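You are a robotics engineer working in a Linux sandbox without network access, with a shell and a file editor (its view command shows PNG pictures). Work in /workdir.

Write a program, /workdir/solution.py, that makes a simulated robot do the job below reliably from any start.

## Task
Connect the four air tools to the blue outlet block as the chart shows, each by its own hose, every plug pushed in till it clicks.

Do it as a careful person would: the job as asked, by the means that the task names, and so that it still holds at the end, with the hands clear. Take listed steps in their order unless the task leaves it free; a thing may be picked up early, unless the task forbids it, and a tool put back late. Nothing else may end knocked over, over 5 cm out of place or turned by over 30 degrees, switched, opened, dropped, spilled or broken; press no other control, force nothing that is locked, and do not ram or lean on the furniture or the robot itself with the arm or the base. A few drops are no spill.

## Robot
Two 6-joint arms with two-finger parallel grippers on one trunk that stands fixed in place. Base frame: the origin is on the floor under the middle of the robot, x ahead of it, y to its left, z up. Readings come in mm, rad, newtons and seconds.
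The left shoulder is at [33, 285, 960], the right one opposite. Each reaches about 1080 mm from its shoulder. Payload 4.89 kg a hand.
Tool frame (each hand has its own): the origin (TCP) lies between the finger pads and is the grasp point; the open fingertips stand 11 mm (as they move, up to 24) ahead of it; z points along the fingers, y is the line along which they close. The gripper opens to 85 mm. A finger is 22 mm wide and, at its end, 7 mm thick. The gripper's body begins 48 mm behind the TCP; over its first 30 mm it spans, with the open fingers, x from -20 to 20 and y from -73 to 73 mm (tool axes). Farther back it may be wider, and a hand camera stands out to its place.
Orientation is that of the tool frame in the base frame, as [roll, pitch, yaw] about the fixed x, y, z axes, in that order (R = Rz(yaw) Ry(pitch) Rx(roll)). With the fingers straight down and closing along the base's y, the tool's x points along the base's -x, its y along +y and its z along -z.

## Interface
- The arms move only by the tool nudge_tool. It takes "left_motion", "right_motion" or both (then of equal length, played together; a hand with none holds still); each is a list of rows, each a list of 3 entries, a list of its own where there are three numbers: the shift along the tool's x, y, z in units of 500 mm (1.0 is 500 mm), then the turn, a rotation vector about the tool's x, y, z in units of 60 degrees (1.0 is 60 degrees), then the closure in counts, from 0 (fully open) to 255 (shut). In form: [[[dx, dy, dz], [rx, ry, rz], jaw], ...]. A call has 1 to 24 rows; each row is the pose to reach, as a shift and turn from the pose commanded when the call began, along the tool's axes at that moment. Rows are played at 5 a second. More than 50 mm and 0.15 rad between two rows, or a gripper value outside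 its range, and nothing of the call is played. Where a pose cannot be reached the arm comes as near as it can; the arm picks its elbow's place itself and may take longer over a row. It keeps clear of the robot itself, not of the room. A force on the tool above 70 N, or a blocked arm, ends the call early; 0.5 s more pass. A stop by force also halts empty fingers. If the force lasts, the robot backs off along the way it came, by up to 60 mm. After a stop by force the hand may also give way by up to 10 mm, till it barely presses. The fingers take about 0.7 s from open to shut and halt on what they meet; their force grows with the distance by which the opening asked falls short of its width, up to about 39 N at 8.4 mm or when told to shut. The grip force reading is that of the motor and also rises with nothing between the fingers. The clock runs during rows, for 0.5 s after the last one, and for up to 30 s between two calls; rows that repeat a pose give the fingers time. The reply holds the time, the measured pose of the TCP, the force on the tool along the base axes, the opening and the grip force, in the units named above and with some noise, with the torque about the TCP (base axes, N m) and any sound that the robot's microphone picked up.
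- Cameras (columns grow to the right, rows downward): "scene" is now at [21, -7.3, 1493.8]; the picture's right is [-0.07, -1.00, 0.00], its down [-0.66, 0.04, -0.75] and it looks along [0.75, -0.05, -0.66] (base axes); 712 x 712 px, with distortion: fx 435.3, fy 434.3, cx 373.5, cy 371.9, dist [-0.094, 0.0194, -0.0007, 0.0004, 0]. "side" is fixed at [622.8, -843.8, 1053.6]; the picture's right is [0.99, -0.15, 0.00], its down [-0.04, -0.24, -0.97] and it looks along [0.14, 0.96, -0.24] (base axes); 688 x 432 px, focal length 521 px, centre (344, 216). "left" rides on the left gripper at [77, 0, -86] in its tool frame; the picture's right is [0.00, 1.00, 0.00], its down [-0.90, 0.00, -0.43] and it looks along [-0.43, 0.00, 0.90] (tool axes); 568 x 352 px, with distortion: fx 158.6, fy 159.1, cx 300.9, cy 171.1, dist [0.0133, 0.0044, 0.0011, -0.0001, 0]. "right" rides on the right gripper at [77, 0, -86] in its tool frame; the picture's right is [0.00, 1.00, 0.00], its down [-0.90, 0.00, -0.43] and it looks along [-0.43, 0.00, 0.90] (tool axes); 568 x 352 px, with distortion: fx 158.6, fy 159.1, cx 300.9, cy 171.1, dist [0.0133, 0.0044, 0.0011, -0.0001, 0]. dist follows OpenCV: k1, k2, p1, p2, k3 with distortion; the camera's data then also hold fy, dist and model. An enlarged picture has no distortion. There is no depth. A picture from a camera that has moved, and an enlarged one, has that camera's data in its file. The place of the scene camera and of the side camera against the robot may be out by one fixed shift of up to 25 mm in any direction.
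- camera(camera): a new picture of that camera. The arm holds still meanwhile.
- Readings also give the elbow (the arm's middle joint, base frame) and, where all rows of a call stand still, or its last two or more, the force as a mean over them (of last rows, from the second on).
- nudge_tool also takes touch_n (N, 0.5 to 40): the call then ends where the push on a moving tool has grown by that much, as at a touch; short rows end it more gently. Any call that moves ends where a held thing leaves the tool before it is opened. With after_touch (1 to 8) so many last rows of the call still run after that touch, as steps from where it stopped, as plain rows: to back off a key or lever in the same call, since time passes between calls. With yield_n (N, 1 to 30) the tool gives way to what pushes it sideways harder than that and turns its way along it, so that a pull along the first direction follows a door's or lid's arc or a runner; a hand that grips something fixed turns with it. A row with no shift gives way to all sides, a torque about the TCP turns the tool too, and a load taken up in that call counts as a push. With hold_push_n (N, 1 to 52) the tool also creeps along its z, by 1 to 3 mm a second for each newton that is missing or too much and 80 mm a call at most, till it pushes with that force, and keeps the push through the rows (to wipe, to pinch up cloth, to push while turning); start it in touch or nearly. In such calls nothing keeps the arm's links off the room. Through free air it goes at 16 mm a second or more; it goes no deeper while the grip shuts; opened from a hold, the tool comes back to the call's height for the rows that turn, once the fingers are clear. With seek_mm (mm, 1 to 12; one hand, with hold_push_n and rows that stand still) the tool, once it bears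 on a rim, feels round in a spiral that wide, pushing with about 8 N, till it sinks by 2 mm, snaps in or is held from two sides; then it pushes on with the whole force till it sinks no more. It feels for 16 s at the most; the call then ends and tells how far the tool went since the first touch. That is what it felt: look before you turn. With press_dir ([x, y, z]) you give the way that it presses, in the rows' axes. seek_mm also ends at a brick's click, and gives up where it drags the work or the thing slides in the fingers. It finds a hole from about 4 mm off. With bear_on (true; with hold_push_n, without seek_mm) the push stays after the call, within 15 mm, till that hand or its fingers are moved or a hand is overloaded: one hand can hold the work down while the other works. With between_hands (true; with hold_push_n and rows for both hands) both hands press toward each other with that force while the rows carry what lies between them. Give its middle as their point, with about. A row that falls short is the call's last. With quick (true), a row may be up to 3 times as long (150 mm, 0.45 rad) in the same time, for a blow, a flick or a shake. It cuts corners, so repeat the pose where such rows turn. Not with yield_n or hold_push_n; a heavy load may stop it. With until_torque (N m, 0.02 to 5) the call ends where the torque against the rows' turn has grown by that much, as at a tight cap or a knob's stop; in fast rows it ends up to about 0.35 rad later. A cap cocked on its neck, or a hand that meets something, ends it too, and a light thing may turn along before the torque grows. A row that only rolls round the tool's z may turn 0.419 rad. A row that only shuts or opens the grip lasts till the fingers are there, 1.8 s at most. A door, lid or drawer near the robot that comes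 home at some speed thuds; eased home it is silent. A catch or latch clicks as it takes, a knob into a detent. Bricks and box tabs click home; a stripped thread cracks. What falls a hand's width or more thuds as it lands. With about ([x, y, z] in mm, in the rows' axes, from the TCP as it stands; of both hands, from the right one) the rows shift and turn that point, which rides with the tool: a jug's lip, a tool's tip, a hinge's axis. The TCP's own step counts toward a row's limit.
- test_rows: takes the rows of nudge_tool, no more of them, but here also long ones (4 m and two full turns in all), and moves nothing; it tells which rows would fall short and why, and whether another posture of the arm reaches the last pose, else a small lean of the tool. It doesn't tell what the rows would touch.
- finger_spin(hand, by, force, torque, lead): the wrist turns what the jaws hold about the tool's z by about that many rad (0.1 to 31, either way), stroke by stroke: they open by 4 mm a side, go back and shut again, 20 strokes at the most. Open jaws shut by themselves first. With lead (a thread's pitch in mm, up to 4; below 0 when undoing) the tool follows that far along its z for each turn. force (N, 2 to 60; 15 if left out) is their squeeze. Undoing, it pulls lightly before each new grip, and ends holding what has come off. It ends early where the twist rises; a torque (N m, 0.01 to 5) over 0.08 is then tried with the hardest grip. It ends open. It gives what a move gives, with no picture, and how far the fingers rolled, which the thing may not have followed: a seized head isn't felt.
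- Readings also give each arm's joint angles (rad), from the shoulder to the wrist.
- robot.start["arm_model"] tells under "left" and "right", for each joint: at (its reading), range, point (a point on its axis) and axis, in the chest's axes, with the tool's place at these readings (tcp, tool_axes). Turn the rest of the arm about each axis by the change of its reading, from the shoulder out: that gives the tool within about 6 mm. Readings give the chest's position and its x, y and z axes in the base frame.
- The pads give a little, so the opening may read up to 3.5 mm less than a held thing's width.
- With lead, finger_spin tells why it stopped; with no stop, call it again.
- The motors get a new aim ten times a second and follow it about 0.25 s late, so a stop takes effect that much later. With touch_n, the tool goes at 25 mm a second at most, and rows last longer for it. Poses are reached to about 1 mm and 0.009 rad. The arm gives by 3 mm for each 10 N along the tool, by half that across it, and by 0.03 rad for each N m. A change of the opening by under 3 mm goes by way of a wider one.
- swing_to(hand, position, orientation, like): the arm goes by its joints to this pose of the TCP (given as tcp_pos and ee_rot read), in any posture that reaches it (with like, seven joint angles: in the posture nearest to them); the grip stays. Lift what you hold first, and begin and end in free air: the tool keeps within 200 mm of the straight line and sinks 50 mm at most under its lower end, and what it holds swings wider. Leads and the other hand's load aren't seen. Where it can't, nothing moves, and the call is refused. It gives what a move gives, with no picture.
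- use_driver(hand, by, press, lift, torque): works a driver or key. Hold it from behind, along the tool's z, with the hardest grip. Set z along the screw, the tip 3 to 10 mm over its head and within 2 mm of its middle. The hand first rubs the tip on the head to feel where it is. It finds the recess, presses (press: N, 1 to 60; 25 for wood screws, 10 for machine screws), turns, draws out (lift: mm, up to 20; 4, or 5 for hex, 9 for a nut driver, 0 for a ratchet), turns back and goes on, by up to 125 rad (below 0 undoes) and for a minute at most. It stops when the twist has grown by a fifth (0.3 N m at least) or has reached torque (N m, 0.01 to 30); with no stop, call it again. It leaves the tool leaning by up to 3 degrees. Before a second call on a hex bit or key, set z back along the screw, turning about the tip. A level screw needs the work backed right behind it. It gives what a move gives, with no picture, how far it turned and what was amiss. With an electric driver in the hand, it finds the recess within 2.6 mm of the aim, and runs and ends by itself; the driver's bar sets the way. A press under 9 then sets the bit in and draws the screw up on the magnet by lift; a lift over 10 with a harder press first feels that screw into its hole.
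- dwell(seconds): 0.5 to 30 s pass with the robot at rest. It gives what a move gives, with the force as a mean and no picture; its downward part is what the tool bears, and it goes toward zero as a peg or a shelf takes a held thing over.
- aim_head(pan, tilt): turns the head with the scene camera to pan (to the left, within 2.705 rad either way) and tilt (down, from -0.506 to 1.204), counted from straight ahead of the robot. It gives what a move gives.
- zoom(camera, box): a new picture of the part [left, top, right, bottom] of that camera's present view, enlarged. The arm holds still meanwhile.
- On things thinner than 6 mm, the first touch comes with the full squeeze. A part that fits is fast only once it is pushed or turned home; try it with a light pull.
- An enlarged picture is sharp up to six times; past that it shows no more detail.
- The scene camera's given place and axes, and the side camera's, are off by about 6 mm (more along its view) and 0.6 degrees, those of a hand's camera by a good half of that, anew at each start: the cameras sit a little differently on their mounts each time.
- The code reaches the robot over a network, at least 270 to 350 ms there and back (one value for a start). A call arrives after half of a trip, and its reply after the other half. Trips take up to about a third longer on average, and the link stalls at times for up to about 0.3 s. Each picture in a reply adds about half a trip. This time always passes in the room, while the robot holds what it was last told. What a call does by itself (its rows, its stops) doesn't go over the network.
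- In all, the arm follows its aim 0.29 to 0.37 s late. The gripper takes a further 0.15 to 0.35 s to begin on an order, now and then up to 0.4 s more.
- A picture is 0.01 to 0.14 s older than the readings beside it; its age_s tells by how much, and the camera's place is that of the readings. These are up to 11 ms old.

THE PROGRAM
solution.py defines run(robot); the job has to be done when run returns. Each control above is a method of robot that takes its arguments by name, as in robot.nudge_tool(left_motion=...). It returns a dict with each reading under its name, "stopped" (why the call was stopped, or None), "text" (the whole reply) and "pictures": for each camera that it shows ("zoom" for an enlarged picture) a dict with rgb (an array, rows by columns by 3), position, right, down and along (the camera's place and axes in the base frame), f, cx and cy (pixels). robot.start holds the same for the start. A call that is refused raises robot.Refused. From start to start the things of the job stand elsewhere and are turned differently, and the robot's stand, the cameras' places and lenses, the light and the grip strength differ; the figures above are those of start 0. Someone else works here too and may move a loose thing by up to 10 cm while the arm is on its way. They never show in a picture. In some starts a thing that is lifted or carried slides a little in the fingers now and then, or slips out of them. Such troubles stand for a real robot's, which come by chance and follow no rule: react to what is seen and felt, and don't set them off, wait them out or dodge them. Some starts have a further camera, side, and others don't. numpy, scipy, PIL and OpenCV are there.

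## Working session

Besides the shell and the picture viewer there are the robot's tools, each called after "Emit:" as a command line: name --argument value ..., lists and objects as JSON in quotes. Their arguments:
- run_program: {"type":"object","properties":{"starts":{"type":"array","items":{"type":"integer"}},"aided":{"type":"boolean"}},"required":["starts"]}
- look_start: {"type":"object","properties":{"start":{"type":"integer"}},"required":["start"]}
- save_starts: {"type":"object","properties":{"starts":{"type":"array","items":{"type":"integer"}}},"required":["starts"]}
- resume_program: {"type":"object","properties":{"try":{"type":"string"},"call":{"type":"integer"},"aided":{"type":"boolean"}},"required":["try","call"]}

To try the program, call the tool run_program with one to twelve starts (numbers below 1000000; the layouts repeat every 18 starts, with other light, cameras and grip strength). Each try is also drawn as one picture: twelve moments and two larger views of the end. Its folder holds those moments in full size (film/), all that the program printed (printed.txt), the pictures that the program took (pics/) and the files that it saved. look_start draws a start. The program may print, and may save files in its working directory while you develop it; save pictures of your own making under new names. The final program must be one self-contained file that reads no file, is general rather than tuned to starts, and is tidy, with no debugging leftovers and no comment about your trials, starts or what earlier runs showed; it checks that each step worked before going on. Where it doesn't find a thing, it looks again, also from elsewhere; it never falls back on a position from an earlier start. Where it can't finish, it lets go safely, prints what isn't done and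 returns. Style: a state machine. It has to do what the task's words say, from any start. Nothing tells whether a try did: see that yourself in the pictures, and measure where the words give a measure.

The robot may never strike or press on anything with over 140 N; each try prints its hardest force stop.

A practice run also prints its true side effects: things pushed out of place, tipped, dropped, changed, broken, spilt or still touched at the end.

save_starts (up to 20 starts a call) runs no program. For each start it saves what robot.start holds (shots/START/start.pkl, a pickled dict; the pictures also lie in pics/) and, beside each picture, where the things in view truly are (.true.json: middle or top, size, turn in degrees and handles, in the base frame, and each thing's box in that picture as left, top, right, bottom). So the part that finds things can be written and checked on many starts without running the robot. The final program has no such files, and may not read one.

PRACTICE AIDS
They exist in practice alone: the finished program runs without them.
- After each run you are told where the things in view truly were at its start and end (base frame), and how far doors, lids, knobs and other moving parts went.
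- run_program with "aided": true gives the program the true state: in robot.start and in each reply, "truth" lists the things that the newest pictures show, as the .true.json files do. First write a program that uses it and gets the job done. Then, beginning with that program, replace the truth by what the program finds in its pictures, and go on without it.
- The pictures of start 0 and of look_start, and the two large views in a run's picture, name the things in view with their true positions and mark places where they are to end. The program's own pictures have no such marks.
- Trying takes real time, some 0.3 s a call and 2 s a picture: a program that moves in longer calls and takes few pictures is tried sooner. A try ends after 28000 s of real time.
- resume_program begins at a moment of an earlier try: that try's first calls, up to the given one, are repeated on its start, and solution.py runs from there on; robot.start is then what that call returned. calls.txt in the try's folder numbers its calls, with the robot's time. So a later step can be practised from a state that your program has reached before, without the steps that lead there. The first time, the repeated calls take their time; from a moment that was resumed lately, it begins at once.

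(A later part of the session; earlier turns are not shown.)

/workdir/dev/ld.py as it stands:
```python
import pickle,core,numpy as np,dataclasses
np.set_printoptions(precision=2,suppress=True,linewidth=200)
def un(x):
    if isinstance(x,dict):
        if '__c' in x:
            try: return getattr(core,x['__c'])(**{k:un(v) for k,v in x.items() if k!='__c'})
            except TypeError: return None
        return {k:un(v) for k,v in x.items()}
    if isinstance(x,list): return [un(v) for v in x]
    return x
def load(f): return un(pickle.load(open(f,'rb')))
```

View /workdir/dev/a.png

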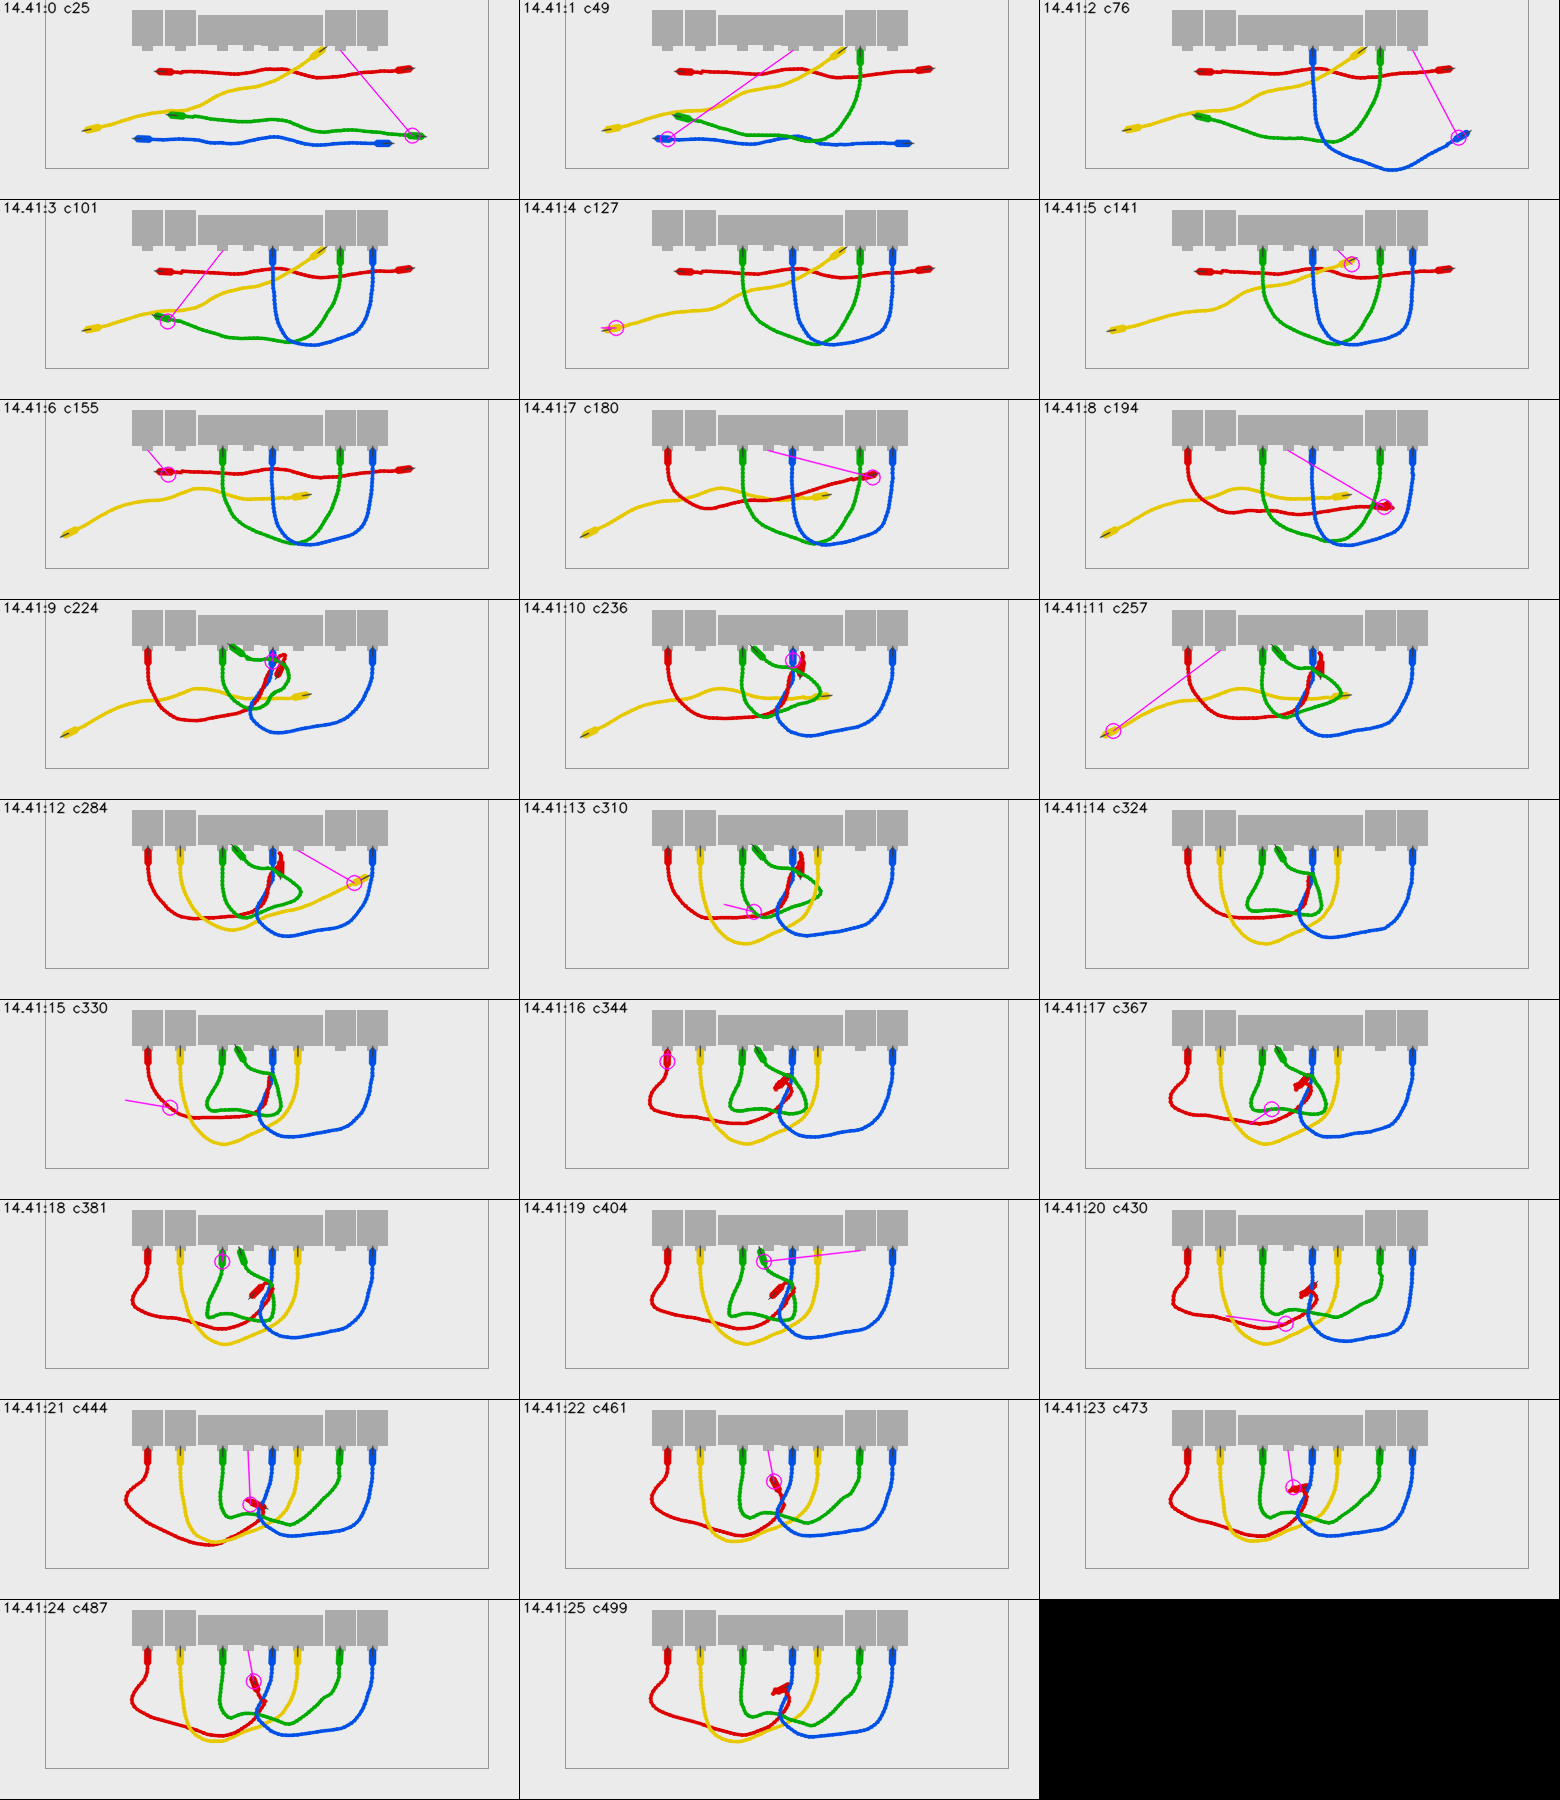

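```bash
cd /workdir/dev; export OMP_NUM_THREADS=1; awk '/-- choose c194/,/-- survey/' ../runs/014_start41/log.txt | cut -c1-150; grep -h "pop" ../runs/014*/log.txt | cut -c1-150;  python top.py 14.43 14.44:3:13; for s in 43 44; do grep -E "TASK|>>" ../runs/014_start$s/log.txt | grep -v "has clicked\|is connected\|Couplers" | cut -c1-150; done
```

```text
-- choose c194 t370
   TASK red 3 left tilt 0 lean 0 firm place [-7.  0. 17.] [-113.  -167.6   24. ]  
-- approach c194 t370
   fit approach [-1.2  0.6  0. ] dyaw 0.08 dpitch -0.00 q 0.43
-- take c196 t377
   c197 t381 l 12 {'touch_n': 8.0} [ 770.6 -110.   764. ] e [ 0.3 -0.2  2.2] F [-0.1 -0.1  1.2] gap 20.6   
   c198 t382 l 2  [ 769.6 -109.6  764.3] e [-0.7  0.2 -0.2] F [0.7 0.9 0.6] gap 20.6   
   c199 t384 l 3  [ 769.5 -109.9  764.4] e [-0.8 -0.1 -0.1] F [-0.4  0.2  2.3] gap 15.7   
   place [-7.1 -0.  16.4] grip 24.8
-- carry c199 t384
   c200 t390 l 23  [838.3  82.2 801.6] e [-1.5 -1.9  0.6] F [-1.7 -8.9  0.7] gap 15.7   
-- line_up c200 t390
   fit line_up [ 0.   1.1 -0. ] dyaw -0.01 dpitch -0.00 q 0.41
   c202 t392 l 3  [847.8  81.3 800.4] e [-0.9 -2.3 -0.6] F [-4.  -9.5  0.8] gap 15.7   
   c203 t394 l 2  [848.2  83.2 801.1] e [-0.5 -0.4  0.1] F [ -3.8 -11.3   2.2] gap 15.7   
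   place [-7.1  0.6 16.4] grip 24.9
-- push c203 t394
   c204 t395 l 4  [852.3  82.9 801.3] e [-2.  -0.3 -0. ] F [ -6.2 -11.6   1.4] gap 15.7   
   c205 t397 l 3  [854.4  82.2 800.7] e [-2.1 -0.7 -0.6] F [ -7.7 -11.3   1. ] gap 15.7   
   c206 t398 l 3  [856.6  82.  801. ] e [-2.1 -1.2 -0.6] F [ -9.3 -12.2   0.8] gap 15.7   
   c207 t400 l 3  [860.9  86.3 800.2] e [ 0.   3.  -1.4] F [-8.  -9.5  0.1] gap 15.7  pop 
   c208 t402 l 3  [862.2  85.6 800.6] e [-0.9  4.  -1.3] F [-7.8 -2.7  0.1] gap 15.7   
   c209 t403 l 3  [864.   86.2 800.4] e [-1.3  4.3 -1.6] F [-9.8 -2.4  0.7] gap 15.7   
   c210 t405 l 3  [865.6  85.8 801.3] e [-1.9  3.8 -1. ] F [-11.2  -1.7   0.6] gap 15.7   
   c211 t406 l 3  [866.3  86.5 800.9] e [-3.4  4.  -1.2] F [-12.9  -2.6   1.4] gap 15.7   
   c212 t408 l 3  [867.6  86.  801. ] e [-4.3  3.6 -1.3] F [-18.7  -2.3   0.7] gap 15.7   
   c213 t410 l 3  [868.   85.9 801.1] e [-6.1  3.3 -1.2] F [-24.7  -1.4   1.5] gap 15.7   
   c214 t411 l 3  [868.1  86.2 801.2] e [-8.2  3.1 -1.3] F [-32.1   0.    4.3] gap 15.7   
   c215 t414 l 8  [866.1  87.2 801. ] e [-1.5  4.1 -1.5] F [-9.3 -3.4  0.4] gap 15.7   
   c216 t415 l 4  [864.9  86.8 800.8] e [-0.8  3.7 -1.7] F [-7.3 -2.6  0.1] gap 15.7   
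   c217 t417 l 3  [864.7  87.8 801.6] e [ 0.2  4.7 -0.9] F [-6.  -1.8  0.1] gap 15.7   
>> The red hose: the plug didn't snap in.
-- withdraw c217 t417
   c218 t421 l 9  [866.2  86.7 864.3] e [ 1.7  3.6 -1. ] F [-0.4 -0.4  0.1] gap 23.3   
-- survey c218 t421
   c207 t400 l 3  [860.9  86.3 800.2] e [ 0.   3.  -1.4] F [-8.  -9.5  0.1] gap 15.7  pop 
   TASK blue 4 left tilt 0 lean 0 firm place [-7.  0. 17.] [-179.4  160.6   24. ]  
   TASK yellow 1 left tilt 0 lean -30 light place [ 7.  0. 24.] [-24.5 105.5  27.8]  
   >> aside to [-141.   87.   29.]
   TASK yellow 1 left tilt 0 lean 0 firm place [-7.  0. 17.] [-142.8   73.5   24. ]  
   TASK blue 7 right tilt 0 lean 0 firm place [-7.  0. 17.] [ -83.2 -343.8   24. ]  
   TASK green 2 left tilt 0 lean 0 firm place [-7.  0. 17.] [-74.  264.3  24. ]  
>> The green hose: the plug slipped out.
   TASK green 2 left tilt 0 lean 0 firm place [-7.  0. 17.] [-60.  219.5  24. ]  
   TASK green 6 right tilt 0 lean 0 firm place [-7.  0. 17.] [-131.9 -256.5   24. ]  
   TASK red 3 right tilt 0 lean 30 light place [-7.  0. 24.] [ -12.4 -115.3   27.8]  
>> The red hose: the fingers didn't close on it alone.
   TASK red 3 left tilt 0 lean 0 light place [-7.  0. 17.] [-134.9  331.8   24. ]  DRAW to [-59.9 361.9  24. ]
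   TASK red 3 left tilt 0 lean 0 light place [-7.  0. 17.] [-59.7 361.1  24. ]  DRAW to [105.3 376.4  24. ]
   TASK red 0 left tilt 0 lean 0 firm place [-7.  0. 17.] [ 96.5 396.2  24. ]  
   TASK red 3 right tilt 0 lean 30 light place [-14.   0.  24.] [-22.8 -63.4  27.8]  
   >> aside to [-64.6 -76.   31.1]
   TASK red 3 left tilt 0 lean 0 firm place [-7.  0. 17.] [-65.2 -86.1  24. ]  
   TASK yellow 5 right tilt 0 lean 30 light place [ 7.  0. 24.] [-108.5 -228.2   27.8]  
   >> aside to [-129.8 -237.2   30.4]
   TASK yellow 5 right tilt 0 lean 0 firm place [-7.  0. 17.] [-134.1 -224.1   24. ]  
   TASK yellow 5 right tilt 0 lean 0 firm place [-7.  0. 17.] [  -0.8 -287.5   24. ]  
   TASK blue 4 left tilt 0 lean 0 firm place [-7.  0. 17.] [-54.4 335.1  24. ]  
>> The blue hose: the plug slipped out.
   TASK blue 4 left tilt 0 lean 0 firm place [-7.  0. 17.] [-111.5  214.8   24. ]  
   TASK green 2 left tilt 0 lean 0 firm place [-7.  0. 17.] [-169.5  259.8   24. ]  
   TASK yellow 1 left tilt 0 lean -15 firm place [-7.   0.  20.5] [-26.7 259.   26.8]  
   TASK red 3 right tilt 0 lean 15 firm place [-7.   0.  20.5] [ -51.1 -247.2   26.8]  
   TASK green 6 right tilt 0 lean 0 firm place [-7.  0. 17.] [-144.1 -243.1   24. ]  
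   TASK red 0 left tilt 0 lean -15 light place [ 0.   0.  20.5] [ 15.9 285.4  26.8]  
   >> aside to [-50.2 289.5  27.1]
   TASK red 0 left tilt 0 lean 0 firm place [-7.  0. 17.] [-53.2 288.9  24. ]  
   TASK blue 7 left tilt 0 lean 0 hose place [ 0.  0. 21.] [-156.5   -3.5   89.2]  DRAW to [-171.3   56.5   89.2]
   TASK blue 7 left tilt 0 lean 0 hose place [ 0.  0. 21.] [-118.5   74.5   54.6]  DRAW to [-133.4  134.5   54.6]
   TASK blue 7 left tilt 0 lean 0 hose place [ 0.  0. 21.] [-189.3  135.8   32.1]  DRAW to [-174.4   75.8   32.1]
   TASK blue 7 left tilt 0 lean 15 light place [ 0.   0.  20.5] [-93.5 124.1  26.8]  
   >> aside to [-90.3 119.5  26.6]
   TASK blue 7 left tilt 0 lean 0 hose place [ 0.  0. 21.] [-224.5   23.7   26. ]  DRAW to [-59.3 128.4  26. ]
   TASK blue 4 left tilt 0 lean 0 firm place [-7.  0. 17.] [-21.7 -23.4  61.6] INMOUTH 
   TASK blue 7 right tilt 0 lean 15 firm place [-7.   0.  20.5] [-53.6 121.9  26.8]  
>> The blue hose: the plug didn't snap in.
   TASK blue 7 right tilt 0 lean 0 firm place [-7.  0. 17.] [ -24.7 -223.1   62. ] INMOUTH 
```

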